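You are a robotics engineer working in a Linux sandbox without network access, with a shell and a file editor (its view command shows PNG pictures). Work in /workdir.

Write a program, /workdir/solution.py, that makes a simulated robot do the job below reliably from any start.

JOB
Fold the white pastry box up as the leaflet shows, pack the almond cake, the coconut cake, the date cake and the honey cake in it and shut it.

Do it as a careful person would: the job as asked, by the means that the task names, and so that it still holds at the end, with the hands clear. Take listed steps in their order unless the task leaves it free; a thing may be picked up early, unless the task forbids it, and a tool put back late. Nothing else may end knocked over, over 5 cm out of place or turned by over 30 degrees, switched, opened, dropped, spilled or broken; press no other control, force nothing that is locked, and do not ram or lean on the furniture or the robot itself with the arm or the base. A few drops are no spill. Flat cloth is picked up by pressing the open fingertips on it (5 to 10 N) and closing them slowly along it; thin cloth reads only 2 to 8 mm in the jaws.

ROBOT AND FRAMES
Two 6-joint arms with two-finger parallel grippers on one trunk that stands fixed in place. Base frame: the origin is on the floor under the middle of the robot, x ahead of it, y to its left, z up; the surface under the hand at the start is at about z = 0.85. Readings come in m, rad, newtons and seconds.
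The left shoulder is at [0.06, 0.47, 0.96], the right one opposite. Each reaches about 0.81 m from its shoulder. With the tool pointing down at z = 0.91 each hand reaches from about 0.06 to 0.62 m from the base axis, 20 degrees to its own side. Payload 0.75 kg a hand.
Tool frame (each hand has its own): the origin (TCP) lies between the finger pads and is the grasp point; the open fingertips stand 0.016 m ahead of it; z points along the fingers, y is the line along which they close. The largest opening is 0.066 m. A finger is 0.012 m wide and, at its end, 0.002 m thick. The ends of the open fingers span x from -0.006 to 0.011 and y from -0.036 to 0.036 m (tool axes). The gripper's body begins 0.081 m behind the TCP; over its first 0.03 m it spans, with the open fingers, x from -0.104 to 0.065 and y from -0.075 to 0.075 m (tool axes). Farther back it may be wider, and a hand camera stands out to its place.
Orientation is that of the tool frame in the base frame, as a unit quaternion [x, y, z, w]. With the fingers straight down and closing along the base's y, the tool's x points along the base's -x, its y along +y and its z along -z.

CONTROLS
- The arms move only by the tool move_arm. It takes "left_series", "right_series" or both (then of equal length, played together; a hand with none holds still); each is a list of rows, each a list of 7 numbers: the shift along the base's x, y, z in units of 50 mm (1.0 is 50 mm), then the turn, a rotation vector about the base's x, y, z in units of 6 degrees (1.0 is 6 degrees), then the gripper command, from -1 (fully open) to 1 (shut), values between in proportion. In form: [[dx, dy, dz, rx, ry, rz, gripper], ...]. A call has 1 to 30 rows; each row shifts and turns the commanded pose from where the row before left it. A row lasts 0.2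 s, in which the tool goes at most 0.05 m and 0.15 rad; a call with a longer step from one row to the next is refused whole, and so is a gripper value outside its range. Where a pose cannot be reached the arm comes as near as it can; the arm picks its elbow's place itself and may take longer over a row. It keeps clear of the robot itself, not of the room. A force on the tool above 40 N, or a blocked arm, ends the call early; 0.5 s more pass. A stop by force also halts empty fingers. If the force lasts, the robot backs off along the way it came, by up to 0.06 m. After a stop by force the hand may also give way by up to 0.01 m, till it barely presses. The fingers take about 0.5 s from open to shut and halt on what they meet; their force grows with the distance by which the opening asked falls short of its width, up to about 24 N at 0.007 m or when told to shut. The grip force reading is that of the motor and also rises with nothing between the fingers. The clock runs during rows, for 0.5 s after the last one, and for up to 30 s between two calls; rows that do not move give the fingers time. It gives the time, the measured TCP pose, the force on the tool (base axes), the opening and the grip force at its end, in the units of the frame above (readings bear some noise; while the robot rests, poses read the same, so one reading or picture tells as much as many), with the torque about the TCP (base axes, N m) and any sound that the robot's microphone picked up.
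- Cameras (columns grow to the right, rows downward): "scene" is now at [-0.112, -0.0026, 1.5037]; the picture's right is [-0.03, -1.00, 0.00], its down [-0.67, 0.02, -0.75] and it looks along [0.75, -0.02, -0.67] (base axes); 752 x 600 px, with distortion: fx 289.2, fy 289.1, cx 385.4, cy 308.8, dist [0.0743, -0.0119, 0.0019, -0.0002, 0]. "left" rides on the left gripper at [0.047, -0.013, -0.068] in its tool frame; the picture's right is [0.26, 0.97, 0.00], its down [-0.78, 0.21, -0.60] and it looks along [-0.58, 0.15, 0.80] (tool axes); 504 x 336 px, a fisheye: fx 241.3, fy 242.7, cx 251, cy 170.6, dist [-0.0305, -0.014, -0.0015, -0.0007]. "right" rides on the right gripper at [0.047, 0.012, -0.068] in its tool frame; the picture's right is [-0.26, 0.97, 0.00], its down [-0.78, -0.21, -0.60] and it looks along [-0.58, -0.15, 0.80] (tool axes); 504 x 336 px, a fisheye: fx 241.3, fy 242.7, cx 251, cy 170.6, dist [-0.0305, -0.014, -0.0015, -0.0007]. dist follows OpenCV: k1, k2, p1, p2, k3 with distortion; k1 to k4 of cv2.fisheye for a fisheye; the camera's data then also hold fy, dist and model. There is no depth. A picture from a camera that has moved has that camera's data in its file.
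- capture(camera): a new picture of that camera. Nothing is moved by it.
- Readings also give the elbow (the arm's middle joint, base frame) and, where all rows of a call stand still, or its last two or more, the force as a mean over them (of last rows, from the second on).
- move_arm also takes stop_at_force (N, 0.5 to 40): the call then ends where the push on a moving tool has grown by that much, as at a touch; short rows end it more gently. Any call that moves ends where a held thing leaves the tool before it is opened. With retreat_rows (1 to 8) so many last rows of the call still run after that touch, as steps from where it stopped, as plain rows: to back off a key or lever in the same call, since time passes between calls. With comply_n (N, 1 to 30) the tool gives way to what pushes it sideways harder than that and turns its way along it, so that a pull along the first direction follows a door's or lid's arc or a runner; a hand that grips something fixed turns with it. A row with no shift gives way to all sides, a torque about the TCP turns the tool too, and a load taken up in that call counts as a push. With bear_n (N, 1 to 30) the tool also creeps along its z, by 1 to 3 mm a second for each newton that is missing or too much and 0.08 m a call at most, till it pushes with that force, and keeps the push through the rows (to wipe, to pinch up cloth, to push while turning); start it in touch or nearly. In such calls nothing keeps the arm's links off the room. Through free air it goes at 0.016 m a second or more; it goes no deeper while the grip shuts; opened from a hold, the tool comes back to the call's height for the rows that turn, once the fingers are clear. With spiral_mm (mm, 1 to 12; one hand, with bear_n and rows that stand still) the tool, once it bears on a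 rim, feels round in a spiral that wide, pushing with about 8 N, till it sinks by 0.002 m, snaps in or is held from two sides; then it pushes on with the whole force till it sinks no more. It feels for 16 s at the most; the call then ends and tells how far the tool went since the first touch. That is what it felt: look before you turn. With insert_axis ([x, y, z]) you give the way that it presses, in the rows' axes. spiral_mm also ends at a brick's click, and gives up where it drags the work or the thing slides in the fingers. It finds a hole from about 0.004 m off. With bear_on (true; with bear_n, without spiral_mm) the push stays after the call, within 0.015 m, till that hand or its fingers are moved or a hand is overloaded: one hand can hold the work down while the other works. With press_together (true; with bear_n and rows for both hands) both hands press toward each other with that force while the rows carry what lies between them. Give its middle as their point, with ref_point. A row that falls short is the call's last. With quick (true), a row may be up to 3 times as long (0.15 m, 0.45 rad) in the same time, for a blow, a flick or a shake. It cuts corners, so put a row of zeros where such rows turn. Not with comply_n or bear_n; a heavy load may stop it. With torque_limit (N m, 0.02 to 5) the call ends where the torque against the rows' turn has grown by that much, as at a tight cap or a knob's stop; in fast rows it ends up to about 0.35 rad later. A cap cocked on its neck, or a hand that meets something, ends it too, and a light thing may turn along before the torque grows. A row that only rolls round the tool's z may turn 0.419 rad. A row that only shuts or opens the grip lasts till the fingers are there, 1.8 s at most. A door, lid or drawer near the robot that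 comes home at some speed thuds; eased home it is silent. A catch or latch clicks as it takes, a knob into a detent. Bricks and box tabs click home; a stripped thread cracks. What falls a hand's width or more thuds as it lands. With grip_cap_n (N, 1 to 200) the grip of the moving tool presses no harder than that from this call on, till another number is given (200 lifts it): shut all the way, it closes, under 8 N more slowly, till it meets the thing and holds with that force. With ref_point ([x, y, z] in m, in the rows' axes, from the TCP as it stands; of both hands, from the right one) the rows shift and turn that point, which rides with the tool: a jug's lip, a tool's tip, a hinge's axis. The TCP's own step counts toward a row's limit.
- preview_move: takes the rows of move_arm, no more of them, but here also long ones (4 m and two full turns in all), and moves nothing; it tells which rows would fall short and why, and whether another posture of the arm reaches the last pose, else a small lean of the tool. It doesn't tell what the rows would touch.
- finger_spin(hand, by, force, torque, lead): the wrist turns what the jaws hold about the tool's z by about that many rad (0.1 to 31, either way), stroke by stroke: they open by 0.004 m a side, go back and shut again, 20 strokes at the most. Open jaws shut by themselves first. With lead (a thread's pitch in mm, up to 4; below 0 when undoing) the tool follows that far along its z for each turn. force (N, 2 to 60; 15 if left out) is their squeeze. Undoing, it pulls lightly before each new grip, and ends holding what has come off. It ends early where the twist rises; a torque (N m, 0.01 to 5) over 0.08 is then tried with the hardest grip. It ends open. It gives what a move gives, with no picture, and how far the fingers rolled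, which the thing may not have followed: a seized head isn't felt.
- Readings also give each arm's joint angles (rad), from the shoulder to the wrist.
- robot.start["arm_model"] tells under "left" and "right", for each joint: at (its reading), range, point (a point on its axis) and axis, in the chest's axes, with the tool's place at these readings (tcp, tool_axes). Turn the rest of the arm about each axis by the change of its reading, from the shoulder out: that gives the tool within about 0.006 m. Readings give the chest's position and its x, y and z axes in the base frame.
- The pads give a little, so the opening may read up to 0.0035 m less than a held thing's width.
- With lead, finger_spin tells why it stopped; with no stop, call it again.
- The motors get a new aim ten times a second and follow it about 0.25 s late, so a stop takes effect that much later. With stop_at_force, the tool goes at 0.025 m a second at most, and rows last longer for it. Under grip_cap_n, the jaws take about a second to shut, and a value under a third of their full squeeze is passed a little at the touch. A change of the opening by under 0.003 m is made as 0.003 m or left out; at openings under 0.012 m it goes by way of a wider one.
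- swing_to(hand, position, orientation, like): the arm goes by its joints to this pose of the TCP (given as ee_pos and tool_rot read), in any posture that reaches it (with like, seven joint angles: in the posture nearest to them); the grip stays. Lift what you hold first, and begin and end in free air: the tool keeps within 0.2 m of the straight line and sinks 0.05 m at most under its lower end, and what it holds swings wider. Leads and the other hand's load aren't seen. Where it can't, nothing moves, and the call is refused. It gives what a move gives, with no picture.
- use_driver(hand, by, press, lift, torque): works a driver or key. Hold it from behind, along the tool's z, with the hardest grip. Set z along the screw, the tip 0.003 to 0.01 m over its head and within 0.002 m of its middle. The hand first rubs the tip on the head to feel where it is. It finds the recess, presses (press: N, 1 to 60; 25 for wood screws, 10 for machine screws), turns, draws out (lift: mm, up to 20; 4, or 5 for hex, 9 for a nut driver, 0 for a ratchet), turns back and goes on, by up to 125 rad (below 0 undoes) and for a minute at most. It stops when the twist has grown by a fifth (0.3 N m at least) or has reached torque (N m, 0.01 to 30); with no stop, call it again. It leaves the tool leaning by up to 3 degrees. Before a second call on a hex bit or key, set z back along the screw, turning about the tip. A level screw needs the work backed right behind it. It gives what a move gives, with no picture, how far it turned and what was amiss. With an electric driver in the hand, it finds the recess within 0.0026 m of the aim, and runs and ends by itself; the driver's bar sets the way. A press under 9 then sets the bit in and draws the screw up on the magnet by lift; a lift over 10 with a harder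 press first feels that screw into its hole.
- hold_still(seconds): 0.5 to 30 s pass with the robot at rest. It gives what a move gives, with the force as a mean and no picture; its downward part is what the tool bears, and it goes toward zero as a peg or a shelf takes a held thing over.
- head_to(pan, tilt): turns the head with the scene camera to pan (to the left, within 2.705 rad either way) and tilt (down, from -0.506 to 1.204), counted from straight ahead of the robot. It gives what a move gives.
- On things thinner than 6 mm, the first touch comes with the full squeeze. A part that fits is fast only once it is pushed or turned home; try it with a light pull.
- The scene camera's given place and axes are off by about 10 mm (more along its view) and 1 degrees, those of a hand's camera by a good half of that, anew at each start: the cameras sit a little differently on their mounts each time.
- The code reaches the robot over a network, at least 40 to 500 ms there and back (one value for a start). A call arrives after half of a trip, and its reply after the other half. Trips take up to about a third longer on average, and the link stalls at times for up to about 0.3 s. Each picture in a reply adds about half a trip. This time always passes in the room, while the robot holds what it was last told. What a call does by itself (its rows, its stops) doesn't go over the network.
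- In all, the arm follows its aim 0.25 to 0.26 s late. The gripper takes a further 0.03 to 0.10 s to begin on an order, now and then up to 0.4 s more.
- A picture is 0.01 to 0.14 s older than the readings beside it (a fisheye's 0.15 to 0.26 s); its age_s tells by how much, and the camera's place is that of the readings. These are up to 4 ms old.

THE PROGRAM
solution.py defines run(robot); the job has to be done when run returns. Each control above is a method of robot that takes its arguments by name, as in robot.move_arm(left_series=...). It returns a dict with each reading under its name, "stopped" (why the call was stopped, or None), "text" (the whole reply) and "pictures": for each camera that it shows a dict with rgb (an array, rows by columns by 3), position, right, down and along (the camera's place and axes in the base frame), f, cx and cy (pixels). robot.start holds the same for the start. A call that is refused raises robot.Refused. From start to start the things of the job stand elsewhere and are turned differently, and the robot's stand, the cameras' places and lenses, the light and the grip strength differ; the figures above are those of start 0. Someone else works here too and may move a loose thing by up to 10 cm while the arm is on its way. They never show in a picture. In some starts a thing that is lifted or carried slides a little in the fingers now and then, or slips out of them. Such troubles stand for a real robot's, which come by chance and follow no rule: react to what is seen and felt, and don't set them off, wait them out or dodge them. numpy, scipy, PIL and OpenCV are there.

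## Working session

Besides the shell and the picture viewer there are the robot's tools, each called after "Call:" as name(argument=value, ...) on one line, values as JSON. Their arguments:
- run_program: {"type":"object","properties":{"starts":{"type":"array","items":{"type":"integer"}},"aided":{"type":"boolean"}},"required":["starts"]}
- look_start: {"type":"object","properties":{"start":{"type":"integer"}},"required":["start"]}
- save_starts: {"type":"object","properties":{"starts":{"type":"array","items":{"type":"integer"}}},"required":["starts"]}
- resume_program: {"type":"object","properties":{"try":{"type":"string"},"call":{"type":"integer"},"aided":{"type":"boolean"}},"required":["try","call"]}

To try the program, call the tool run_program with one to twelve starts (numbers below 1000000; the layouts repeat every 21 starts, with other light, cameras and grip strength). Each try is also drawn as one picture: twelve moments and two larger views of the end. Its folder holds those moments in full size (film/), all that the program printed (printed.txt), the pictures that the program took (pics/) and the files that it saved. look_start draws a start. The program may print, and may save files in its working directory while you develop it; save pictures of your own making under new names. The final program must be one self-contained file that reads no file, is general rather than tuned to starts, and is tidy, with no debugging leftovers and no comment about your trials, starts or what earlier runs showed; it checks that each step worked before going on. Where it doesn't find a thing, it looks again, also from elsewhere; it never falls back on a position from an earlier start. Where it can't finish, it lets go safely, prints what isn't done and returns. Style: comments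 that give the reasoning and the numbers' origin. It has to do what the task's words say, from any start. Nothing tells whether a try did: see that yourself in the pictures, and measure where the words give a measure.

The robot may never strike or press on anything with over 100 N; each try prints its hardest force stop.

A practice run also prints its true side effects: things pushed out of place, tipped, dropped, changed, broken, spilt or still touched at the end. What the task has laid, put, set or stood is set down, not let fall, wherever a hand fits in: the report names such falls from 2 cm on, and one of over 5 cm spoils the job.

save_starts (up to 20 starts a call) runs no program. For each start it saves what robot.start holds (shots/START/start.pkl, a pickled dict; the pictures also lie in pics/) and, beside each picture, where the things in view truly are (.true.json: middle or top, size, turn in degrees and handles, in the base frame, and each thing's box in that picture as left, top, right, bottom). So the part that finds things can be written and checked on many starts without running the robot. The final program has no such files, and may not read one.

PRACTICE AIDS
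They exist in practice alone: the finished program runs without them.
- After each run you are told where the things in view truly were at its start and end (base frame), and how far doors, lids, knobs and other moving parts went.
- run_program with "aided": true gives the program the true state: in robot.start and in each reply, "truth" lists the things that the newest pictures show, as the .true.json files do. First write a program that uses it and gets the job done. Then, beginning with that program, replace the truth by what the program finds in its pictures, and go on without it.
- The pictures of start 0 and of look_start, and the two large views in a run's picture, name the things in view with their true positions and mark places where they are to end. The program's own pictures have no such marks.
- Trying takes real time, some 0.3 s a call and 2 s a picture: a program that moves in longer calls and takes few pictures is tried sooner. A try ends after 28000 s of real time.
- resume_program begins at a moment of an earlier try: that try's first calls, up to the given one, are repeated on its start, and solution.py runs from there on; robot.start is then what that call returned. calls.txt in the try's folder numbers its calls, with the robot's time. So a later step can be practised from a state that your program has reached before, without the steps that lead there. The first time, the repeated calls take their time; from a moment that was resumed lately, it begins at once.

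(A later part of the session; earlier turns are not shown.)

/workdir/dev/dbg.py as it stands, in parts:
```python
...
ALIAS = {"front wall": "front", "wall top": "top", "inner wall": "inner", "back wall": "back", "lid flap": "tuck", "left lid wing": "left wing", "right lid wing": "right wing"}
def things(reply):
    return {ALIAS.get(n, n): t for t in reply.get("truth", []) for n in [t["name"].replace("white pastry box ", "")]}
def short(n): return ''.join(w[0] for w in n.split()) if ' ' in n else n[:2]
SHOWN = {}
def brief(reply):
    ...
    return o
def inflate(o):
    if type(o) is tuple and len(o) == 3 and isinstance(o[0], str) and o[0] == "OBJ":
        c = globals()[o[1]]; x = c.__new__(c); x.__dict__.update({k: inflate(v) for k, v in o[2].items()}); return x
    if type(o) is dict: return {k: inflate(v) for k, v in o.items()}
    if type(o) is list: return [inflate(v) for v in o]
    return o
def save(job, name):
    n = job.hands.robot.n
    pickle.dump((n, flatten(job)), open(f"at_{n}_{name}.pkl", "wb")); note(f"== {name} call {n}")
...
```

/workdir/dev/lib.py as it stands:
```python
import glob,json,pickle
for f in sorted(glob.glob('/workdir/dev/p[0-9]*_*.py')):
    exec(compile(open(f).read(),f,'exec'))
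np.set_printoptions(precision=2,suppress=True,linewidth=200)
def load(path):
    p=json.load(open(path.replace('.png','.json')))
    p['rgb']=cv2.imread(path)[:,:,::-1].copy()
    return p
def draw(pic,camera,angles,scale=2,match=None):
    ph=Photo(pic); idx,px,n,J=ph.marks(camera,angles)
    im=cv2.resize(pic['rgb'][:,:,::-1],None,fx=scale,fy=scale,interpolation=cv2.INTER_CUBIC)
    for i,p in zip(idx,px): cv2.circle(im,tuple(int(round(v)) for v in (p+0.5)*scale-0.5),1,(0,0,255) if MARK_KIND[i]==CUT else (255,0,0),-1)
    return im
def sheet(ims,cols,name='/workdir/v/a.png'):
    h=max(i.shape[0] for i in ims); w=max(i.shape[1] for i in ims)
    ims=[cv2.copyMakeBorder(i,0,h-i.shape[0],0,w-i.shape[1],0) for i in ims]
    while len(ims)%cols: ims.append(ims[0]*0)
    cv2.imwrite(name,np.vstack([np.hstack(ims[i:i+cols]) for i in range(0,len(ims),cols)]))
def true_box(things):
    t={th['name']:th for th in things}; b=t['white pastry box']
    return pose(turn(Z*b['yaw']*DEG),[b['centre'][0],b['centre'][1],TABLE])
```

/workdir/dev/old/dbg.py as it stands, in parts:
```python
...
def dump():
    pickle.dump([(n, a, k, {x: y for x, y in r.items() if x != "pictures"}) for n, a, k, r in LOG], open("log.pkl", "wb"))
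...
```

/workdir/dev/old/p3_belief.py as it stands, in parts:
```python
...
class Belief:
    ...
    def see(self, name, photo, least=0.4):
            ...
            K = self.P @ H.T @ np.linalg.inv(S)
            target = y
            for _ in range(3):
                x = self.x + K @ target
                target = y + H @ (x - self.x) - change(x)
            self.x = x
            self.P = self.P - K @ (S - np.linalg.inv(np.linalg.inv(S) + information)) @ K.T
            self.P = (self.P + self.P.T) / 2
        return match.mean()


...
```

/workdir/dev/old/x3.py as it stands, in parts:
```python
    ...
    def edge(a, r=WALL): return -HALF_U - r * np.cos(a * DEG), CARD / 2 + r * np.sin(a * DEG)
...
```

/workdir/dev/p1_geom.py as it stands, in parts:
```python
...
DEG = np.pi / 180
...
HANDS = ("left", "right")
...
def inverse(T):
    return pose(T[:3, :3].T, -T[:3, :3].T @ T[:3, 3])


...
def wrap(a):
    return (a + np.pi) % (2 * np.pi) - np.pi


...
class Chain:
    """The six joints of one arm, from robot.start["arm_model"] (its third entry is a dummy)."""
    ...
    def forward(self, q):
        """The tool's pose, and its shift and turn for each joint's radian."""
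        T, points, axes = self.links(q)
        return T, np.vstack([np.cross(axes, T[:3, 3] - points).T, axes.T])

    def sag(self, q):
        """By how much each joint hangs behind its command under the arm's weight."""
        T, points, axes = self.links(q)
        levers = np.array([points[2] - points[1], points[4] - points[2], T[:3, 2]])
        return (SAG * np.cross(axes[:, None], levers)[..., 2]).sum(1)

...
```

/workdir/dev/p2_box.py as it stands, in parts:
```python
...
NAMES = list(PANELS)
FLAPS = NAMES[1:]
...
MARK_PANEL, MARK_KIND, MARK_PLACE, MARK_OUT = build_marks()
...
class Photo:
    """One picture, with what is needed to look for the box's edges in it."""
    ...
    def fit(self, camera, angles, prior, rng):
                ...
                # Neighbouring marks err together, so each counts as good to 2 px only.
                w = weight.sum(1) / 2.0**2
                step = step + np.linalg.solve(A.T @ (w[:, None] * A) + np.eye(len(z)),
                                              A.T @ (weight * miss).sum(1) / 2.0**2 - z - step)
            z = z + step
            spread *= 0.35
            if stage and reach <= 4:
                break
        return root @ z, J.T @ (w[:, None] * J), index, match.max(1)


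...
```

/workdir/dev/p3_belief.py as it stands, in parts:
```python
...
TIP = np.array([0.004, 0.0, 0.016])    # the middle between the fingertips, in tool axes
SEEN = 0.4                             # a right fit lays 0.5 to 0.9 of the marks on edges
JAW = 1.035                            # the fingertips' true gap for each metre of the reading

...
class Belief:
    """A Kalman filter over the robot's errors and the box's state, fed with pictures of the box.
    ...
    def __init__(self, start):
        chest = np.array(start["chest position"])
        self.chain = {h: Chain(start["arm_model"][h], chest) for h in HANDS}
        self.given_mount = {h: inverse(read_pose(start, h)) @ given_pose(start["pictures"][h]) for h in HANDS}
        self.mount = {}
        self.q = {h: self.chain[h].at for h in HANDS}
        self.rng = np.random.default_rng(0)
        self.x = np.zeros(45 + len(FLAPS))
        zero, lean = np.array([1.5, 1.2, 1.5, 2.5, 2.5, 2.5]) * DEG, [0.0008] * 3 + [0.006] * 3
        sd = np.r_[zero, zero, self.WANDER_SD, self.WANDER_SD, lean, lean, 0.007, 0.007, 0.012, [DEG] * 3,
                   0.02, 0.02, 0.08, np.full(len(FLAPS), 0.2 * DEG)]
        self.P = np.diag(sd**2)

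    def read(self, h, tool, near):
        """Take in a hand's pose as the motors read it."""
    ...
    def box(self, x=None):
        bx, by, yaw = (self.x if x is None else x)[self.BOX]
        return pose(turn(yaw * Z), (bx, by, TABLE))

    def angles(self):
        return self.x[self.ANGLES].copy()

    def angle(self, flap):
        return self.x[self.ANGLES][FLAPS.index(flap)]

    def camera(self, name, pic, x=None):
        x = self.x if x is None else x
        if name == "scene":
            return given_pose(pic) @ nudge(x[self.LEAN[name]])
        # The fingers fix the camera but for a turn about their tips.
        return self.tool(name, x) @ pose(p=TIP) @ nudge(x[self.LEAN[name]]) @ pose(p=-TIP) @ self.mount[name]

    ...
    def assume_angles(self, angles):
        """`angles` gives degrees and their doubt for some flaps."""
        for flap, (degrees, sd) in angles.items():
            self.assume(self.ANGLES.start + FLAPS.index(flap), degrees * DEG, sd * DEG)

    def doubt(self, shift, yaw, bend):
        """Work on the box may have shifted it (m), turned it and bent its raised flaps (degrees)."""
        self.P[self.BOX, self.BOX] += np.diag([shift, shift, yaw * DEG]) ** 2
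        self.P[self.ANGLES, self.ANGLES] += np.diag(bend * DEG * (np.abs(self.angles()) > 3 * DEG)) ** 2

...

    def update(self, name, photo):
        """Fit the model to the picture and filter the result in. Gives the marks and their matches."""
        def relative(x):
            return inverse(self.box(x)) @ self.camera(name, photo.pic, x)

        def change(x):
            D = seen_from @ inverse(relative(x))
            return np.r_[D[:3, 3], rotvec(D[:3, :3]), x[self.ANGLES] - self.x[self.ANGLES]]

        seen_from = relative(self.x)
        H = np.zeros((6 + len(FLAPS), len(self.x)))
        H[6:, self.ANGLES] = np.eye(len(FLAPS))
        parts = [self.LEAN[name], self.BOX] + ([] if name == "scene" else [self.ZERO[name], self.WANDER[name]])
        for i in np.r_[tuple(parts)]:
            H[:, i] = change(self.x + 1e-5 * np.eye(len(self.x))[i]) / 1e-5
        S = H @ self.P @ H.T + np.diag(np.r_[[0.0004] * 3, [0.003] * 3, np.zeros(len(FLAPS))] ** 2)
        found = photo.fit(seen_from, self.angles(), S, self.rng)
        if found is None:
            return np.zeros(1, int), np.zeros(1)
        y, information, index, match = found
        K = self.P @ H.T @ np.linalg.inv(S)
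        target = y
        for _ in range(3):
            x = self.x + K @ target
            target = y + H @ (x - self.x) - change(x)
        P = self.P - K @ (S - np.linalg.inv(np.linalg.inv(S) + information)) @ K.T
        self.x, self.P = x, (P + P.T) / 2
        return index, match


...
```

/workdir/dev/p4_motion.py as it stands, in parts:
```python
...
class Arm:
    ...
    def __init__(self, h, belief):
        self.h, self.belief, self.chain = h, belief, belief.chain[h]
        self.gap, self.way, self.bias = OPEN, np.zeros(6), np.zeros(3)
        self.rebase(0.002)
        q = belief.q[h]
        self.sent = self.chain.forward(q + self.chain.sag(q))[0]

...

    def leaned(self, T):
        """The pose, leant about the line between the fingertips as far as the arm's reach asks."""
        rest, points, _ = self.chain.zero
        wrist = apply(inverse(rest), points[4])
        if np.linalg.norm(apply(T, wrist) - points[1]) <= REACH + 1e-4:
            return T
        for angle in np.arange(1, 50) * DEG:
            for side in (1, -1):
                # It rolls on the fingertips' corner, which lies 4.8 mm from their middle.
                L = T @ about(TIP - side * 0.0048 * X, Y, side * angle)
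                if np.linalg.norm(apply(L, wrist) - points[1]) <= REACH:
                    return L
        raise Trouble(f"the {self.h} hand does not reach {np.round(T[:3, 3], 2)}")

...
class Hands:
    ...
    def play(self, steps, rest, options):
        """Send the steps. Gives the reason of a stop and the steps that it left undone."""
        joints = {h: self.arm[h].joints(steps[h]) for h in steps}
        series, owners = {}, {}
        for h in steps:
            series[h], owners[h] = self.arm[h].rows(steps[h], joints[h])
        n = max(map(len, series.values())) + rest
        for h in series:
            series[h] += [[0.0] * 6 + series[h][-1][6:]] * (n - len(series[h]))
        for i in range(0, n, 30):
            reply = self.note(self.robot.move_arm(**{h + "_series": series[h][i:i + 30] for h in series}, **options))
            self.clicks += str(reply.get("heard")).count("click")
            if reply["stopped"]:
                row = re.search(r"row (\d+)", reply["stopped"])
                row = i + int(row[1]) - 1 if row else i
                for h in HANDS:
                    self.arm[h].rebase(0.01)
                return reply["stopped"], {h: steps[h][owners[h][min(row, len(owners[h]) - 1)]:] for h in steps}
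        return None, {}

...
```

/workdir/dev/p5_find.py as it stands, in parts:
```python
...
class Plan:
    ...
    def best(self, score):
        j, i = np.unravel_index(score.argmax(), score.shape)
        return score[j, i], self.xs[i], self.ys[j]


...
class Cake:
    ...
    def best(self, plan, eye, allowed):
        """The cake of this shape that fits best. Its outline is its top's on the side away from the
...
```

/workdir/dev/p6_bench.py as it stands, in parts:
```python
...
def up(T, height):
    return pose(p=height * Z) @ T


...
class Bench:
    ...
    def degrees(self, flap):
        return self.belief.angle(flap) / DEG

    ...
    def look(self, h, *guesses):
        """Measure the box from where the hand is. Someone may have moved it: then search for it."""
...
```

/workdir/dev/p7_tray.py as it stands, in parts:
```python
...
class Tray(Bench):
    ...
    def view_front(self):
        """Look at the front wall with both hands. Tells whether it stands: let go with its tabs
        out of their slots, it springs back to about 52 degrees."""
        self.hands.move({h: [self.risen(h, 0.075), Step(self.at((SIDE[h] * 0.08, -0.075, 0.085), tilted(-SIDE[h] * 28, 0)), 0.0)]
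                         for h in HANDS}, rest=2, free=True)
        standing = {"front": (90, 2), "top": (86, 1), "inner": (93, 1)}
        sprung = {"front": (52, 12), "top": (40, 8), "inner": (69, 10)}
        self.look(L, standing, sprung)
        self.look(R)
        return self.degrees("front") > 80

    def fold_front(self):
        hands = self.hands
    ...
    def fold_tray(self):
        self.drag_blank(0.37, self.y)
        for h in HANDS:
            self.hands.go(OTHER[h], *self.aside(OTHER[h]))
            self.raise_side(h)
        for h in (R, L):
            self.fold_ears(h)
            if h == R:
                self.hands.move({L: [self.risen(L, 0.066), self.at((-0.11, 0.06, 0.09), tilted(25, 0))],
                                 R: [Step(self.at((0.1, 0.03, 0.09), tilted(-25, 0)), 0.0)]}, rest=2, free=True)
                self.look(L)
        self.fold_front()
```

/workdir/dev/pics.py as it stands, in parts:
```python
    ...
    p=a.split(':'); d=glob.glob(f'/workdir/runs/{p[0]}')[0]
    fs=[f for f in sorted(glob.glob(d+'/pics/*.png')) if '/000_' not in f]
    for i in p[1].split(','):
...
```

View /workdir/v/a.png

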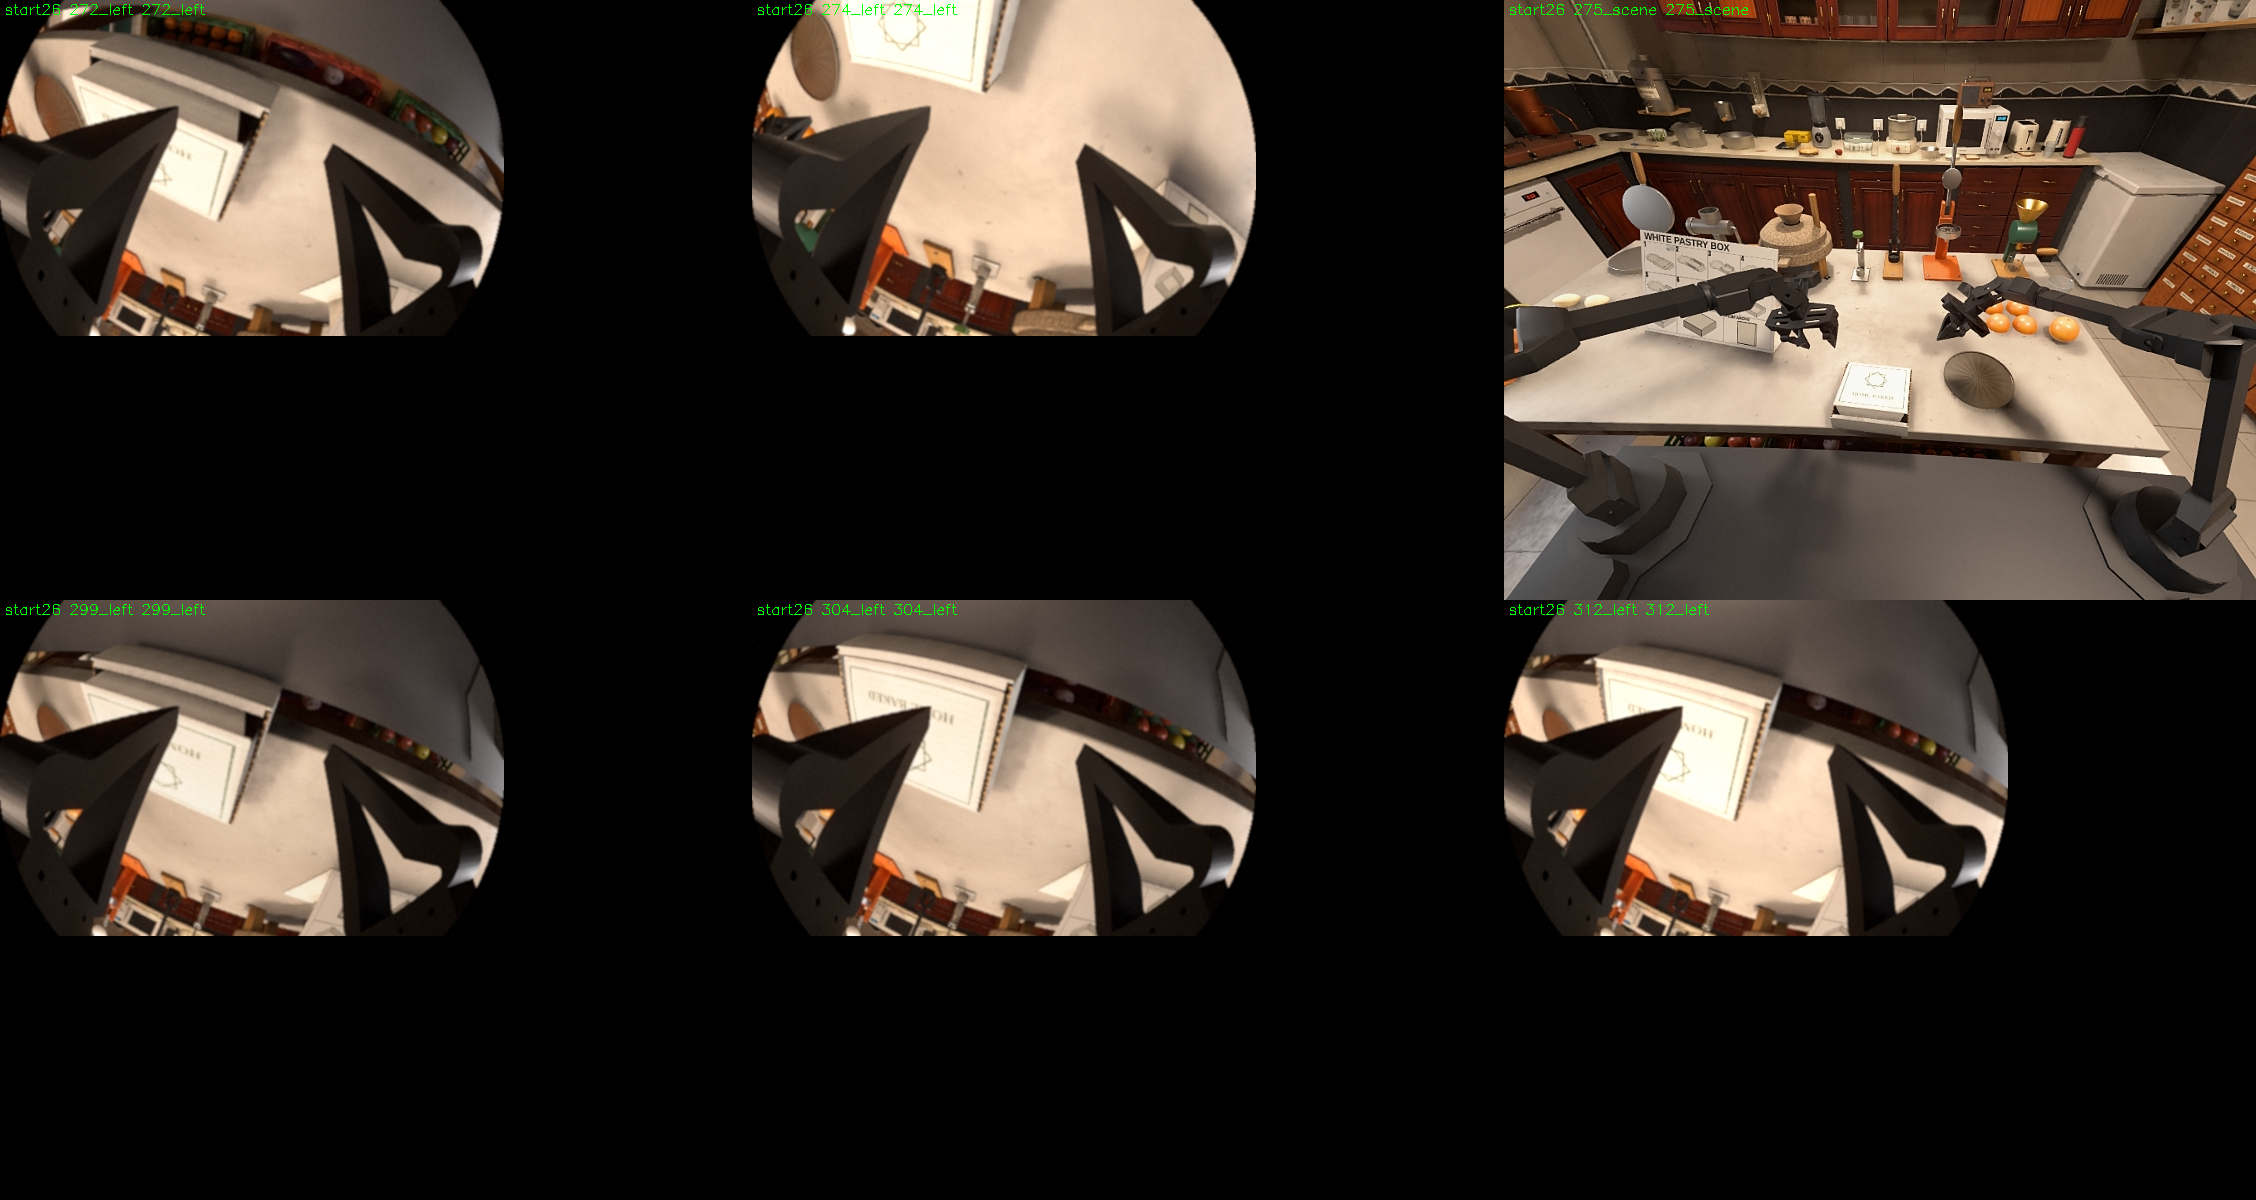

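```bash
cd /workdir && cat > dev/stops.py <<'E'
import pickle,glob,sys,collections,re
c=collections.Counter()
for f in sorted(glob.glob('/workdir/runs/04[0-9]_*/log.pkl')):
    try: L=pickle.load(open(f,'rb'))
    except Exception: continue
    for n,name,kw,r in L:
        if r.get('stopped'): c[re.sub(r'[0-9.]+','#',r['stopped'])]+=1
for k,v in c.most_common(): print(v,k)
E
python3 dev/stops.py; grep -h -A3 "STOP" runs/045_*/out.txt | sed -E 's/ op 0.0//g; s/ [0-9]+s\] /] /; s/\|.*STOP/STOP/; s/\|.*//' | cut -c1-165 | head -70
```

```text
5 stopped in row # (right hand): the held thing left the tool; the commanded pose is now the measured one
4 stopped in row # (left hand): the held thing left the tool; the commanded pose is now the measured one
2 stopped in row # (left hand): the force on the tool passed its limit at # N (the readings are from after the stop); the commanded pose is now the measured one
1 stopped in row # (right hand): the force on the tool passed its limit at # N (the readings are from after the stop); the commanded pose is now the measured one
[235] lower_lid:1656 R 25,-102,47 off 5,-19,27 F -4,1,1 L -124,11,202 off -104,-58,44 F 2,4,2 op 68.3 STOP in row 10 (right hand): the force on the tool passed its l
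[236] lower_lid:1658 L -19,-67,110 off 1,-6,7 F 6,4,0 op 68.3 
[237] lower_lid:1660 R 31,89,28 off 1,0,6 F -6,6,-1 
[238] lower_lid:1662 L -19,-52,101 off 1,-3,9 F 2,1,2 op 42.5 
--
[130] prop_lid:1508 L -86,22,99 off 1,-46,-31 F 0,0,-1 R 27,189,3 off 2,-1,-2 F -6,7,1 STOP in row 4 (left hand): the held thing left the tool; the commanded p
[131] prop_lid:1508 L -84,70,140 off 2,2,10 F -3,-5,-1 R 28,188,3 off 3,-1,-2 F -7,7,5 
[132] prop_lid:1509 L -83,3,79 off 3,1,7 F 5,3,0 
[133] prop_lid:1510 L -85,-13,93 off 1,2,7 F 0,0,-3 op 35.2 R 22,192,100 off -4,2,15 F -7,7,-1 
--
[225] take_cake:1777 R 332,-2,12 off -2,-1,0 F 0,1,3 op 35.2 STOP in row 3 (right hand): the held thing left the tool; the commanded 
[226] take_cake:1777 R 332,3,16 off -2,4,4 F 0,-2,-1 op 5.6 
[227] take_cake:1780 R 333,3,78 off 0,5,6 F 0,-1,-3 op 68.3 
[228] take_cake:1781 R 320,1,108 off -2,3,6 F 0,-1,-3 op 68.3 
--
[267] put_cake:1792 R 299,81,76 off 257,57,41 F 0,1,0 op 34.5 STOP in row 4 (right hand): the held thing left the tool; the commanded 
[268] put_cake:1796 R 37,23,46 off -5,-1,11 F 4,-3,0 op 21.8 
[269] put_cake:1792 R 40,22,20 off -2,-2,10 F -2,1,2 op 12.6 
[270] put_cake:1799 R 40,22,20 off -2,-2,10 F -1,1,1 op 50.7 
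--
[281] put_cake:1792 R 299,74,75 off 257,50,41 F -1,1,0 op 10.9 STOP in row 4 (right hand): the held thing left the tool; the commanded 
[282] put_cake:1799 R 298,74,75 off -1,0,0 F -1,3,0 op 51.0 
[283] put_cake:1800 R 39,22,101 off -3,-2,13 F 3,-2,0 op 51.0 
[284] view_table:1050 R 30,-52,164 off -1,1,12 F 11,-3,-4 op 68.3 
```

```bash
cd /workdir && cat > dev/stops.py <<'E'
exec(open('/workdir/dev/lib.py').read())
import os
start=pickle.load(open(sorted(glob.glob('/workdir/shots/*/start.pkl'))[0],'rb'))
ch={h:Chain(start['arm_model'][h],np.array(start['chest position'])) for h in HANDS}
def q(r,h): return np.array(r[h+'_joint angles'])[[0,1,3,4,5,6]]
def sagv(r,h):
    a=q(r,h); return (ch[h].forward(a+ch[h].sag(a))[0][:3,3]-ch[h].forward(a)[0][:3,3])
for f in sorted(glob.glob('/workdir/runs/0[34][0-9]_*/log.pkl')):
    try: L=pickle.load(open(f,'rb'))
    except Exception: continue
    L=[l for l in L if l[1]=='move_arm']
    for i,(n,name,kw,r) in enumerate(L):
        if not r.get('stopped'): continue
        out=f"{f.split('/')[3]} {n} {r['stopped'][18:50]:32s}"
        for h in HANDS:
            s=np.zeros(3); got=None
            for m,_,k2,r2 in L[i+1:i+14]:
                if r2.get('stopped'): break
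                if h+'_series' in k2:
                    s+=np.array(k2[h+'_series'])[:,:3].sum(0)*0.05
                    if r2[h+'_ee_pos'][2]>0.925: got=r2; break
            if got is None: out+=f" | {h[0]} -"; continue
            C=np.array(got[h+'_ee_pos'])+sagv(got,h)-s
            out+=f" | {h[0]}{'*' if h+'_series' in kw else ' '} C-meas {np.round((C-r[h+'_ee_pos'])*1000).astype(int)} sag {np.round(sagv(r,h)*1000).astype(int)} Fz {r[h+'_ft_force'][2]:.0f}"
        if 'C-meas' in out: print(out)
E
python3 dev/stops.py | cut -c1-190 | tail -42
```

```text
030_start63 55 right hand): the force on the to | l* C-meas [ 6 -1  4] sag [ 2 -3  8] Fz -3 | r  C-meas [ 3  6 15] sag [ 3  4 22] Fz 4
044_start21 17 left hand): the force on the too | l* C-meas [ 5 -5  7] sag [ 3 -2 10] Fz 5 | r  C-meas [5 4 9] sag [ 3  4 18] Fz 4
044_start21 121 right hand): the held thing left | l  C-meas [ 6 -1 11] sag [ 4 -3 14] Fz 3 | r* C-meas [ 3  5 12] sag [ 2  4 19] Fz 3
044_start24 25 (left hand): the force on the to | l* C-meas [-1 -5  3] sag [ 3 -2 10] Fz 5 | r  C-meas [ 9  5 13] sag [ 2  4 18] Fz 4
044_start33 118 right hand): the held thing left | l  C-meas [ 8 -4 10] sag [ 3 -3 16] Fz 3 | r* C-meas [1 7 9] sag [ 2  4 16] Fz 3
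045_start34 235 (right hand): the force on the t | l* C-meas [ 1 -1  7] sag [ 0 -1  9] Fz 2 | r* C-meas [1 0 7] sag [ 0  3 12] Fz 1
045_start40 130 left hand): the held thing left  | l* C-meas [-1 -2 11] sag [ 2 -2  9] Fz -1 | r* C-meas [5 1 9] sag [ 3  3 23] Fz 1
045_start40 225 right hand): the held thing left | l - | r* C-meas [1 2 1] sag [3 2 8] Fz 2
045_start40 267 right hand): the held thing left | l - | r* C-meas [ 0  2 -3] sag [ 2  2 12] Fz 0
045_start40 281 right hand): the held thing left | l - | r* C-meas [ 3 -1  7] sag [ 2  2 11] Fz 0
046_start22 224 left hand): the held thing left  | l* C-meas [-2 -7 11] sag [ 1 -3 11] Fz -1 | r -
046_start22 226 left hand): the held thing left  | l* C-meas [ 9 -3 18] sag [ 1 -3 11] Fz 1 | r* C-meas [ 5  4 12] sag [ 3  3 17] Fz 1
```

```bash
cd /workdir && python3 - <<'E'
s=open('dev/p4_motion.py').read()
old=s[s.index("        self.rebase(0.002)\n"):s.index("    def leaned(self, T):")]
new='''        self.rebase(1, 0.002)

    def rebase(self, share, doubt):
        """Take the pose that the robot commands as the measured one plus a share of the sag."""
        q = self.belief.q[self.h]
        self.sent = self.chain.forward(q + share * self.chain.sag(q))[0]
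        self.doubt, self.last = doubt, None

'''
s=s.replace(old,new).replace("self.arm[h].rebase(0.01)","self.arm[h].rebase(0.7, 0.006)    # a stop sets the command anew")
open('dev/p4_motion.py','w').write(s)
E
cat > dev/sv.py <<'E'
exec(open('/workdir/dev/lib.py').read())
import os,time
src=open('/workdir/dev/dbg.py').read()
ALIAS=eval(src.split("ALIAS = ")[1].split("\n")[0])
exec(src[src.index("def things("):src.index("SHOWN = {}")]); exec(src[src.index("def inflate("):src.index("def save(")])
def samples(run):
    """yields n, belief, name, guesses, truth, photo"""
    d=glob.glob('/workdir/runs/'+run)[0]
    log=pickle.load(open(d+'/log.pkl','rb'))
    caps=[l[0] for l in log if l[1]=='capture']
    fs=[f for f in sorted(glob.glob(d+'/pics/*.png'),key=lambda f:int(os.path.basename(f).split('_')[0])) if '/000_' not in f]
    fs=fs[-len(caps):]
    for n,f in zip(caps,fs):
        if os.path.exists(f'{d}/see_{n}.pkl'):
            b,name,guesses,truth=pickle.load(open(f'{d}/see_{n}.pkl','rb'))
            if name in f: yield n,b,name,guesses,things({'truth':truth or []}),f
def err(b,t):
    x=t.get('white pastry box')
    return np.r_[(b.x[b.BOX][:2]-x['centre'][:2])*1000,wrap(b.x[b.BOX][2]-x['yaw']*DEG)/DEG] if x else np.full(3,np.nan)
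def flaperr(b,t,th=5):
    return ' '.join(f"{short(f)} {b.angle(f)/DEG:.0f}/{t[f]['now']:.0f}" for f in FLAPS if f in t and abs(b.angle(f)/DEG-t[f]['now'])>th)
def overlay(b,name,pic,scale=2): return draw(pic,inverse(b.box())@b.camera(name,pic),b.angles(),scale)
E
cat > dev/t1.py <<'E'
exec(open('/workdir/dev/sv.py').read())
ims=[]
for n,fb,name,guesses,t,f in samples('046_start22'):
    if n!=231: continue
    pic=load(f); ph=Photo(pic)
    for g in guesses[:2]:
        b=inflate(fb); b.assume_angles(g); i,m=b.update(name,ph)
        print((m-.3).sum(),m.mean(),err(b,t),flaperr(b,t,2),{NAMES[k]:(int((MARK_PANEL[i]==k).sum()),round(float(m[MARK_PANEL[i]==k].mean()),2)) for k in set(MARK_PANEL[i])})
        ims.append(overlay(b,name,pic,3)[:750,100:1000])
sheet(ims,2)
E
python3 dev/t1.py
```

```text
61.722040822835226 0.5671949819170358 [2.08 4.81 0.48] li 93/84 tu 88/91 lfe 86/90 rbe 91/89 rw 100/97 {'floor': (1, 0.45), 'front': (52, 0.77), 'top': (35, 0.63), 'inner': (33, 0.03), 'back': (2, 0.41), 'lid': (25, 0.88), 'tuck': (28, 0.96), 'left front ear': (24, 0.42), 'left back ear': (9, 0.54), 'right side': (13, 0.14), 'right wing': (9, 0.12)}
69.28879500862462 0.6079502000383317 [2.75 4.32 0.48] tu 88/91 lfe 86/90 rbe 91/89 rw 100/97 {'floor': (1, 0.43), 'front': (52, 0.76), 'top': (35, 0.65), 'inner': (33, 0.03), 'back': (2, 0.41), 'lid': (29, 0.81), 'tuck': (30, 0.87), 'left front ear': (24, 0.42), 'left back ear': (9, 0.58), 'right side': (3, 0.32), 'right wing': (7, 0.94)}
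```

View /workdir/v/a.png

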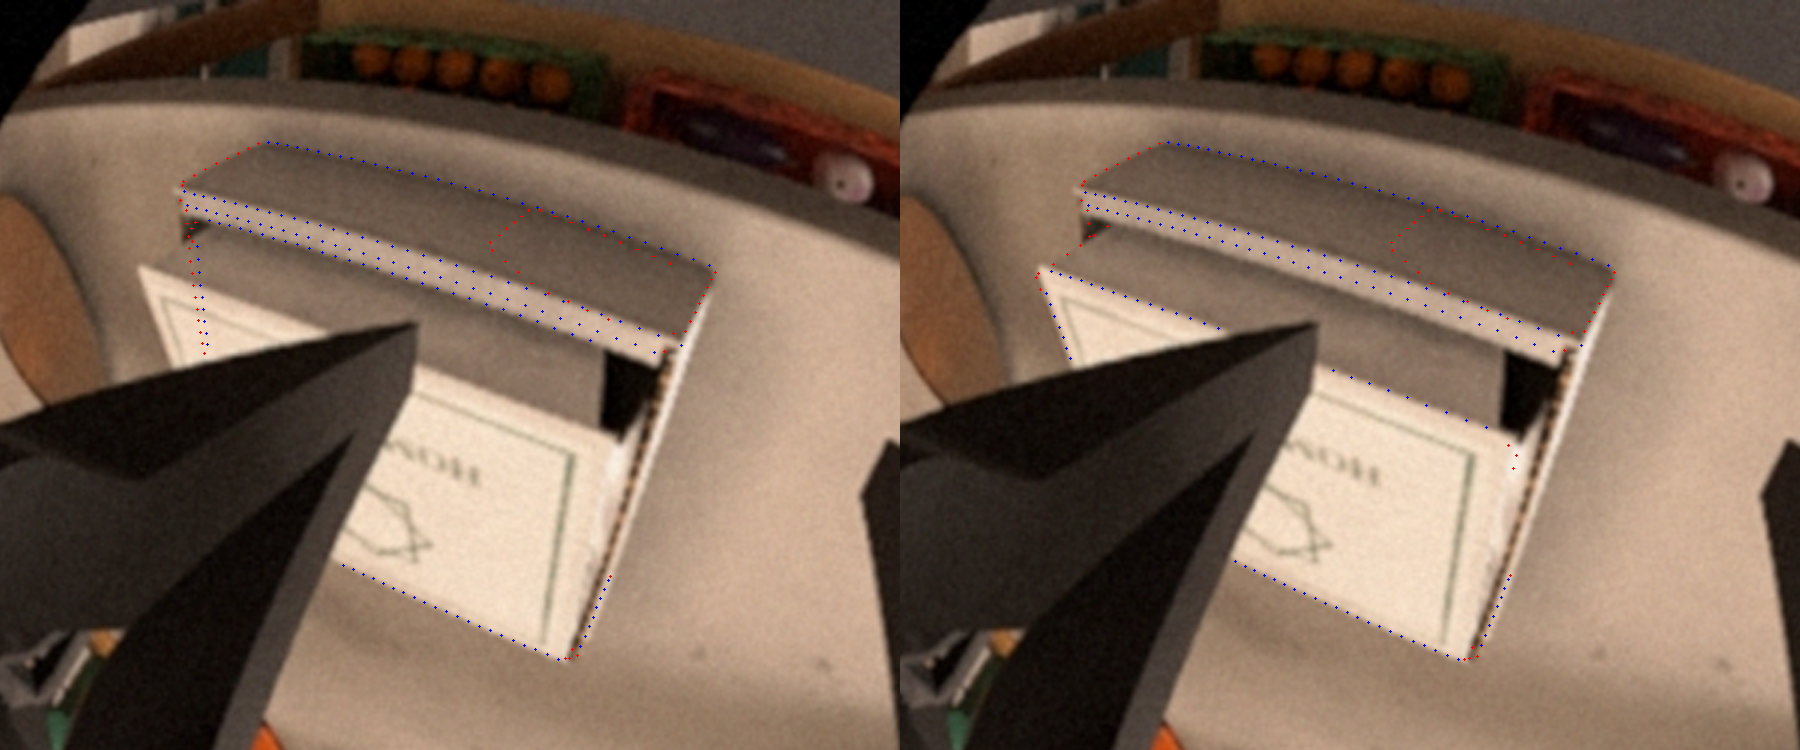

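```bash
cd /workdir && cat > dev/t2.py <<'E'
exec(open('/workdir/dev/sv.py').read())
for run in sys.argv[1:] if (sys:=__import__('sys')) else []:
  for n,fb,name,guesses,t,f in samples(run):
    if len(guesses)<2: continue
    ph=Photo(load(f)); res=[]
    doubtful=[k for k,p in enumerate(NAMES) if any(p in g for g in guesses)]
    for g in guesses:
        b=inflate(fb); b.assume_angles(g); i,m=b.update(name,ph)
        own=m[np.isin(MARK_PANEL[i],doubtful)]
        e=max([abs(b.angle(NAMES[k])/DEG-t[NAMES[k]]['now']) for k in doubtful if NAMES[k] in t],default=-1)
        res.append(((m-.3).sum(),m.mean(),len(own),own.mean() if len(own) else 0,e))
    early=next((k for k,r in enumerate(res) if r[2]>15 and r[3]>0.6),len(res)-1)
    a=max(range(early+1),key=lambda k:res[k][0]); c=max(range(len(res)),key=lambda k:res[k][0])
    if max(res[a][4],res[c][4])>8 and min(r[4] for r in res)<max(res[a][4],res[c][4])-4:
        print(run[-2:],n,list(guesses[0])[0],'early',a,'all',c,' | '.join(f"m{r[0]:.0f} s{r[1]:.2f} own {r[2]} {r[3]:.2f} e{r[4]:.0f}" for r in res))
E
(python3 dev/t2.py 045_start22 045_start25 045_start26 045_start27 > /tmp/a.txt &  python3 dev/t2.py 045_start30 045_start32 045_start34 045_start40 > /tmp/b.txt; wait); cat /tmp/a.txt /tmp/b.txt
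```

```text
22 100 front early 1 all 1 m56 s0.59 own 120 0.45 e6 | m68 s0.63 own 153 0.56 e34
22 106 front early 1 all 1 m62 s0.60 own 120 0.48 e3 | m73 s0.66 own 152 0.59 e45
25 115 front early 1 all 1 m50 s0.58 own 120 0.55 e6 | m69 s0.66 own 149 0.65 e34
25 121 front early 1 all 1 m40 s0.53 own 120 0.49 e1 | m68 s0.67 own 147 0.65 e44
26 231 back early 1 all 1 m25 s0.43 own 58 0.19 e1 | m29 s0.41 own 60 0.26 e37
26 269 back early 1 all 1 m67 s0.50 own 68 0.17 e9 | m83 s0.53 own 93 0.34 e14 | m80 s0.52 own 74 0.28 e58
27 106 front early 1 all 1 m58 s0.59 own 119 0.54 e5 | m73 s0.64 own 147 0.60 e39
27 112 front early 1 all 1 m62 s0.60 own 120 0.53 e1 | m81 s0.66 own 146 0.62 e46
27 252 back early 2 all 2 m41 s0.47 own 64 0.33 e6 | m30 s0.44 own 62 0.28 e10 | m54 s0.52 own 54 0.59 e55
30 147 front early 1 all 1 m77 s0.64 own 121 0.59 e4 | m93 s0.68 own 153 0.66 e34
30 153 front early 1 all 1 m79 s0.65 own 121 0.58 e1 | m96 s0.71 own 148 0.69 e47
32 119 front early 1 all 1 m72 s0.61 own 120 0.57 e4 | m94 s0.68 own 155 0.67 e40
32 125 front early 1 all 1 m59 s0.57 own 120 0.48 e1 | m94 s0.69 own 154 0.68 e50
32 245 back early 0 all 0 m53 s0.56 own 64 0.43 e36 | m48 s0.50 own 54 0.36 e6
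34 106 front early 1 all 1 m89 s0.65 own 120 0.55 e3 | m102 s0.67 own 155 0.61 e41
34 112 front early 1 all 1 m90 s0.65 own 121 0.53 e1 | m107 s0.69 own 155 0.64 e47
40 117 front early 1 all 1 m73 s0.63 own 120 0.53 e5 | m86 s0.66 own 153 0.59 e38
40 123 front early 1 all 1 m75 s0.65 own 120 0.51 e1 | m90 s0.68 own 152 0.62 e45
40 315 back early 0 all 0 m51 s0.52 own 64 0.48 e42 | m43 s0.49 own 48 0.46 e10
```

```bash
cd /workdir && python3 - <<'E'
s=open('dev/p3_belief.py').read()
a=s.index("    def doubt(self, shift, yaw, bend):")
b=s.index("    def update(self, name, photo):")
s=s[:a]+'''    def lock(self, angles):
        """These flaps hold each other from now on, at about these degrees."""
        self.assume_angles({flap: (degrees, 0.5) for flap, degrees in angles.items()})
        self.loose = np.array([flap not in angles for flap in FLAPS])

    def doubt(self, shift, yaw, bend):
        """Work on the box may have shifted it (m), turned it and bent its raised flaps (degrees)."""
        self.P[self.BOX, self.BOX] += np.diag([shift, shift, yaw * DEG]) ** 2
        self.P[self.ANGLES, self.ANGLES] += np.diag(bend * DEG * self.loose * (np.abs(self.angles()) > 3 * DEG)) ** 2

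    def see(self, name, photo, guesses=({},)):
        """Take in one picture under the guess about the flaps that fits it best.
        Gives the share of the marks in sight that met an edge; under SEEN nothing is changed."""
        before = self.x, self.P

        def fit(guess, jump=None):
            self.x, self.P = before[0].copy(), before[1].copy()
            self.assume_angles(guess)
            if jump is not None:
                self.x[self.BOX][:2] += jump
                self.doubt(0.01, 5, 0)
            match = self.update(name, photo)
            # A mark with no edge under it speaks against a fit, and so does a jump of the box.
            merit = (match - 0.4).sum() - (0 if jump is None else JUMP_COST)
            return merit, match.mean(), self.x, self.P

        fits = [fit(guess) for guess in guesses]
        if max(fits, key=itemgetter(0))[1] < SURE and name != "scene":
            # The box has many parallel edges: if it was shoved, a wrong one may have been taken.
            fits += [fit(guess, jump) for guess in guesses for jump in JUMPS]
        _, share, *after = max(fits, key=itemgetter(0))
        self.x, self.P = after if share >= SEEN else before
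        return share

'''+s[b:]
s=s.replace('''Gives the marks and their matches."""''','''Gives how well each mark met an edge."""''')
s=s.replace("            return np.zeros(1, int), np.zeros(1)\n","            return np.zeros(25)\n").replace("        return index, match\n","        return match\n").replace("y, information, index, match = found","y, information, match = found")
s=s.replace("        self.mount = {}\n","        self.mount = {}\n        self.loose = np.ones(len(FLAPS), bool)\n")
s=s.replace('''SEEN = 0.4                             # a right fit lays 0.5 to 0.9 of the marks on edges
''','''SEEN, SURE = 0.4, 0.62                 # a right fit lays 0.5 to 0.9 of the marks on edges
JUMP_COST = 10                         # in marks that meet an edge
JUMPS = [r * np.array([np.cos(a), np.sin(a)]) for r, n in ((0, 1), (0.022, 6), (0.044, 10))
         for a in np.linspace(0, 2 * np.pi, n, endpoint=False)]
''')
open('dev/p3_belief.py','w').write(s)
s=open('dev/p2_box.py').read()
s=s.replace("J.T @ (w[:, None] * J), index, match.max(1)","J.T @ (w[:, None] * J), match.max(1)")
open('dev/p2_box.py','w').write(s)
E
head -22 dev/p1_geom.py; grep -h "" runs/045_start2[26]/out.txt | grep -o -E "\b(fr|to|in|ls|rs|lfe|rfe|lbe|rbe)=[0-9]+" | sort | uniq -c | sort -k2 | awk '{printf "%s:%s ",$2,$1}' | tr ' ' '\n' | grep -E "=(8[4-9]|9[0-5]):" | tr '\n' ' '
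```

```text
import contextlib
import re

import cv2
import numpy as np
from scipy.ndimage import gaussian_filter1d, map_coordinates
from scipy.spatial.transform import Rotation

DEG = np.pi / 180
X, Y, Z = np.eye(3)
HANDS = ("left", "right")
TABLE = 0.85


# ---------------------------------------------------------------- rigid motions

def unit(v):
    v = np.asarray(v, float)
    return v / np.linalg.norm(v, axis=-1, keepdims=True)


def turn(rotvec):
fr=89:2 fr=90:5 fr=91:4 in=92:1 in=93:1 lbe=89:3 lbe=90:3 lbe=91:2 lfe=90:3 lfe=91:3 lfe=92:1 ls=84:1 ls=89:4 ls=90:8 ls=91:3 ls=92:4 rbe=89:4 rbe=90:3 rbe=91:1 rbe=93:1 rbe=94:1 rfe=90:2 rfe=91:2 rs=89:2 rs=90:6 rs=91:2 rs=92:2 to=86:1 to=87:1 to=88:2 to=89:1 
```

```bash
cd /workdir && sed -i 's/^import re$/import re\nfrom operator import itemgetter/' dev/p1_geom.py && python3 - <<'E'
s=open('dev/p7_tray.py').read()
s=s.replace('''        self.look(L, standing, sprung)
        self.look(R)
        return self.degrees("front") > 80
''','''        self.look(L, standing, sprung)
        stands = self.degrees("front") > 80
        self.look(R, standing if stands else {})
        return stands
''')
s=s.replace('''                self.look(L)
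        self.fold_front()''','''                self.look(L)
        self.fold_front()
        self.belief.lock({"front": 89.5, "top": 86.5, "inner": 93,
                          **{f"{h} {flap}": 89.7 for h in HANDS for flap in ("side", "front ear", "back ear")}})''')
open('dev/p7_tray.py','w').write(s)
E
cat > dev/t3.py <<'E'
exec(open('/workdir/dev/sv.py').read())
import sys
LOCK={"front": 89.5, "top": 86.5, "inner": 93,**{f"{h} {flap}": 89.7 for h in HANDS for flap in ("side", "front ear", "back ear")}}
out=[]
for run in sys.argv[2:]:
  nl=int(glob.glob(f'/workdir/runs/{run}/at_*_fold_lid.pkl')[0].split('at_')[1].split('_')[0])
  for n,fb,name,guesses,t,f in samples(run):
    if name=='scene': continue
    b=inflate(fb); b.loose=np.ones(len(FLAPS),bool)
    if n>nl: b.lock(LOCK)
    e0=err(b,t); fits=[]; up=Belief.update
    def spy(self,name,photo):
        m=up(self,name,photo); fits.append((m,err(self,t),{f:(self.angle(f)/DEG,t[f]['now']) for f in FLAPS if f in t})); return m
    Belief.update=spy; SURE=0.7
    t0=time.process_time(); s=b.see(name,Photo(load(f)),guesses); Belief.update=up
    out.append((run,n,n>nl,guesses,e0,fits))
pickle.dump(out,open(sys.argv[1],'wb'))
E
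time (python3 dev/t3.py /tmp/a.pkl 045_start22 045_start25 045_start26 045_start27 &  python3 dev/t3.py /tmp/b.pkl 045_start30 045_start32 045_start34 045_start40; wait)
cat > dev/t4.py <<'E'
import pickle,numpy as np
D=pickle.load(open('/tmp/a.pkl','rb'))+pickle.load(open('/tmp/b.pkl','rb'))
def bad(f): 
    e=f[1]; fl=max([abs(a-b) for k,(a,b) in f[2].items() if k not in('top','inner')],default=0)
    return np.hypot(*e[:2])>11 or abs(e[2])>4 or fl>16
sh=[]
for off,cost,sure in ((.3,999,0),(.4,999,0),(.3,10,.62),(.4,10,.62),(.4,6,.62),(.4,15,.62),(.4,10,.7),(.5,10,.62),(.4,10,.56)):
    res=[];trig=0
    for run,n,locked,g,e0,fits in D:
        k=len(g); mer=[(f[0]-off).sum()-(cost if i>=k else 0) for i,f in enumerate(fits)]
        i=int(np.argmax(mer[:k]))
        if fits[i][0].mean()<sure: i=int(np.argmax(mer)); trig+=1
        s=fits[i][0].mean()
        if s<0.4: res.append(f"{run[-2:]}/{n}:lost")
        elif bad(fits[i]): res.append(f"{run[-2:]}/{n}:{s:.2f}{'j' if i>=k else ''}")
        elif (off,cost,sure)==(.4,10,.62): sh.append((locked,s))
    print(off,cost,sure,'trig',trig,'of',len(D),len(res),' '.join(res))
for l in (0,1): print(l,np.percentile([s for k,s in sh if k==l],[0,2,10,25,50,90]).round(2))
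E
python3 dev/t4.py
```

```text
Still running in the background as job /tmp/bash_jobs.1000/d7c0db82d0c7 (pid 10380).
```

```bash
cat /tmp/bash_jobs.1000/d7c0db82d0c7/stdout /tmp/bash_jobs.1000/d7c0db82d0c7/stderr | cut -c1-520
```

```text
0.3 999 0 trig 0 of 382 31 22/227:0.41 22/239:0.44 22/251:0.42 25/241:0.47 25/243:lost 25/254:0.59 26/231:0.46 26/233:lost 26/244:lost 26/246:0.43 26/257:0.53 26/261:0.45 26/265:0.46 26/269:0.44 27/244:0.59 27/248:0.54 27/252:0.53 27/254:lost 27/265:0.51 27/269:0.52 30/273:0.52 30/285:0.51 30/287:0.47 30/297:lost 32/245:0.54 32/247:0.41 32/257:lost 34/232:0.49 34/234:0.43 34/244:0.54 40/317:0.50
0.4 999 0 trig 0 of 382 31 22/227:0.41 22/239:0.44 22/251:0.42 25/241:0.47 25/243:lost 25/254:0.59 26/231:0.46 26/233:lost 26/244:lost 26/246:0.43 26/257:0.53 26/261:0.45 26/265:0.46 26/269:0.44 27/244:0.59 27/248:0.54 27/252:0.53 27/254:lost 27/265:0.51 27/269:0.54 30/273:0.52 30/285:0.51 30/287:0.47 30/297:lost 32/245:0.54 32/247:0.41 32/257:lost 34/232:0.49 34/234:0.43 34/244:0.54 40/317:0.50
0.3 10 0.62 trig 75 of 382 17 22/239:0.62j 22/251:0.63j 25/254:0.55j 26/233:lost 26/244:0.52j 26/261:0.65j 26/269:0.59j 27/244:0.59 27/248:0.68j 27/252:0.56j 27/254:lost 27/265:0.57j 27/269:0.55j 30/297:0.68j 32/247:0.46j 34/232:0.64j 40/317:0.50
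0.4 10 0.62 trig 75 of 382 14 22/239:0.62j 22/251:0.63j 25/254:0.59 26/233:lost 26/261:0.65j 26/269:0.59j 27/232:0.64j 27/252:0.56j 27/254:0.43j 27/265:0.57j 30/297:0.68j 32/247:0.46j 34/232:0.64j 40/317:0.50
0.4 6 0.62 trig 75 of 382 13 22/239:0.62j 22/251:0.63j 26/233:lost 26/261:0.65j 26/269:0.59j 27/232:0.64j 27/252:0.56j 27/254:0.43j 27/265:0.57j 30/297:0.68j 32/247:0.46j 34/232:0.64j 40/317:0.50
0.4 15 0.62 trig 75 of 382 16 22/239:0.62j 22/251:0.63j 25/254:0.59 26/233:lost 26/261:0.65j 26/269:0.59j 27/232:0.64j 27/244:0.59 27/252:0.56j 27/254:lost 27/265:0.57j 27/269:0.54 30/297:0.68j 32/247:0.41 34/232:0.64j 40/317:0.50
0.4 10 0.7 trig 194 of 382 14 22/239:0.62j 22/251:0.63j 25/254:0.59 26/233:lost 26/261:0.65j 26/269:0.59j 27/232:0.64j 27/252:0.56j 27/254:0.43j 27/265:0.57j 30/297:0.68j 32/247:0.46j 34/232:0.64j 40/317:0.50
0.5 10 0.62 trig 75 of 382 12 22/227:0.59j 22/239:0.62j 22/251:0.63j 25/254:0.66j 26/233:lost 26/261:0.65j 26/269:0.59j 27/232:0.64j 27/254:0.43j 32/247:0.46j 34/232:0.64j 40/317:0.50
0.4 10 0.56 trig 42 of 382 15 22/239:0.62j 22/251:0.63j 25/254:0.59 26/233:lost 26/261:0.65j 26/269:0.59j 27/232:0.64j 27/244:0.59 27/252:0.56j 27/254:0.43j 27/265:0.57j 30/297:0.68j 32/247:0.46j 34/232:0.64j 40/317:0.50
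0 [0.43 0.53 0.6  0.65 0.69 0.84]
1 [0.54 0.59 0.62 0.66 0.71 0.8 ]

real	16m4.904s
user	31m4.515s
sys	0m32.647s
```

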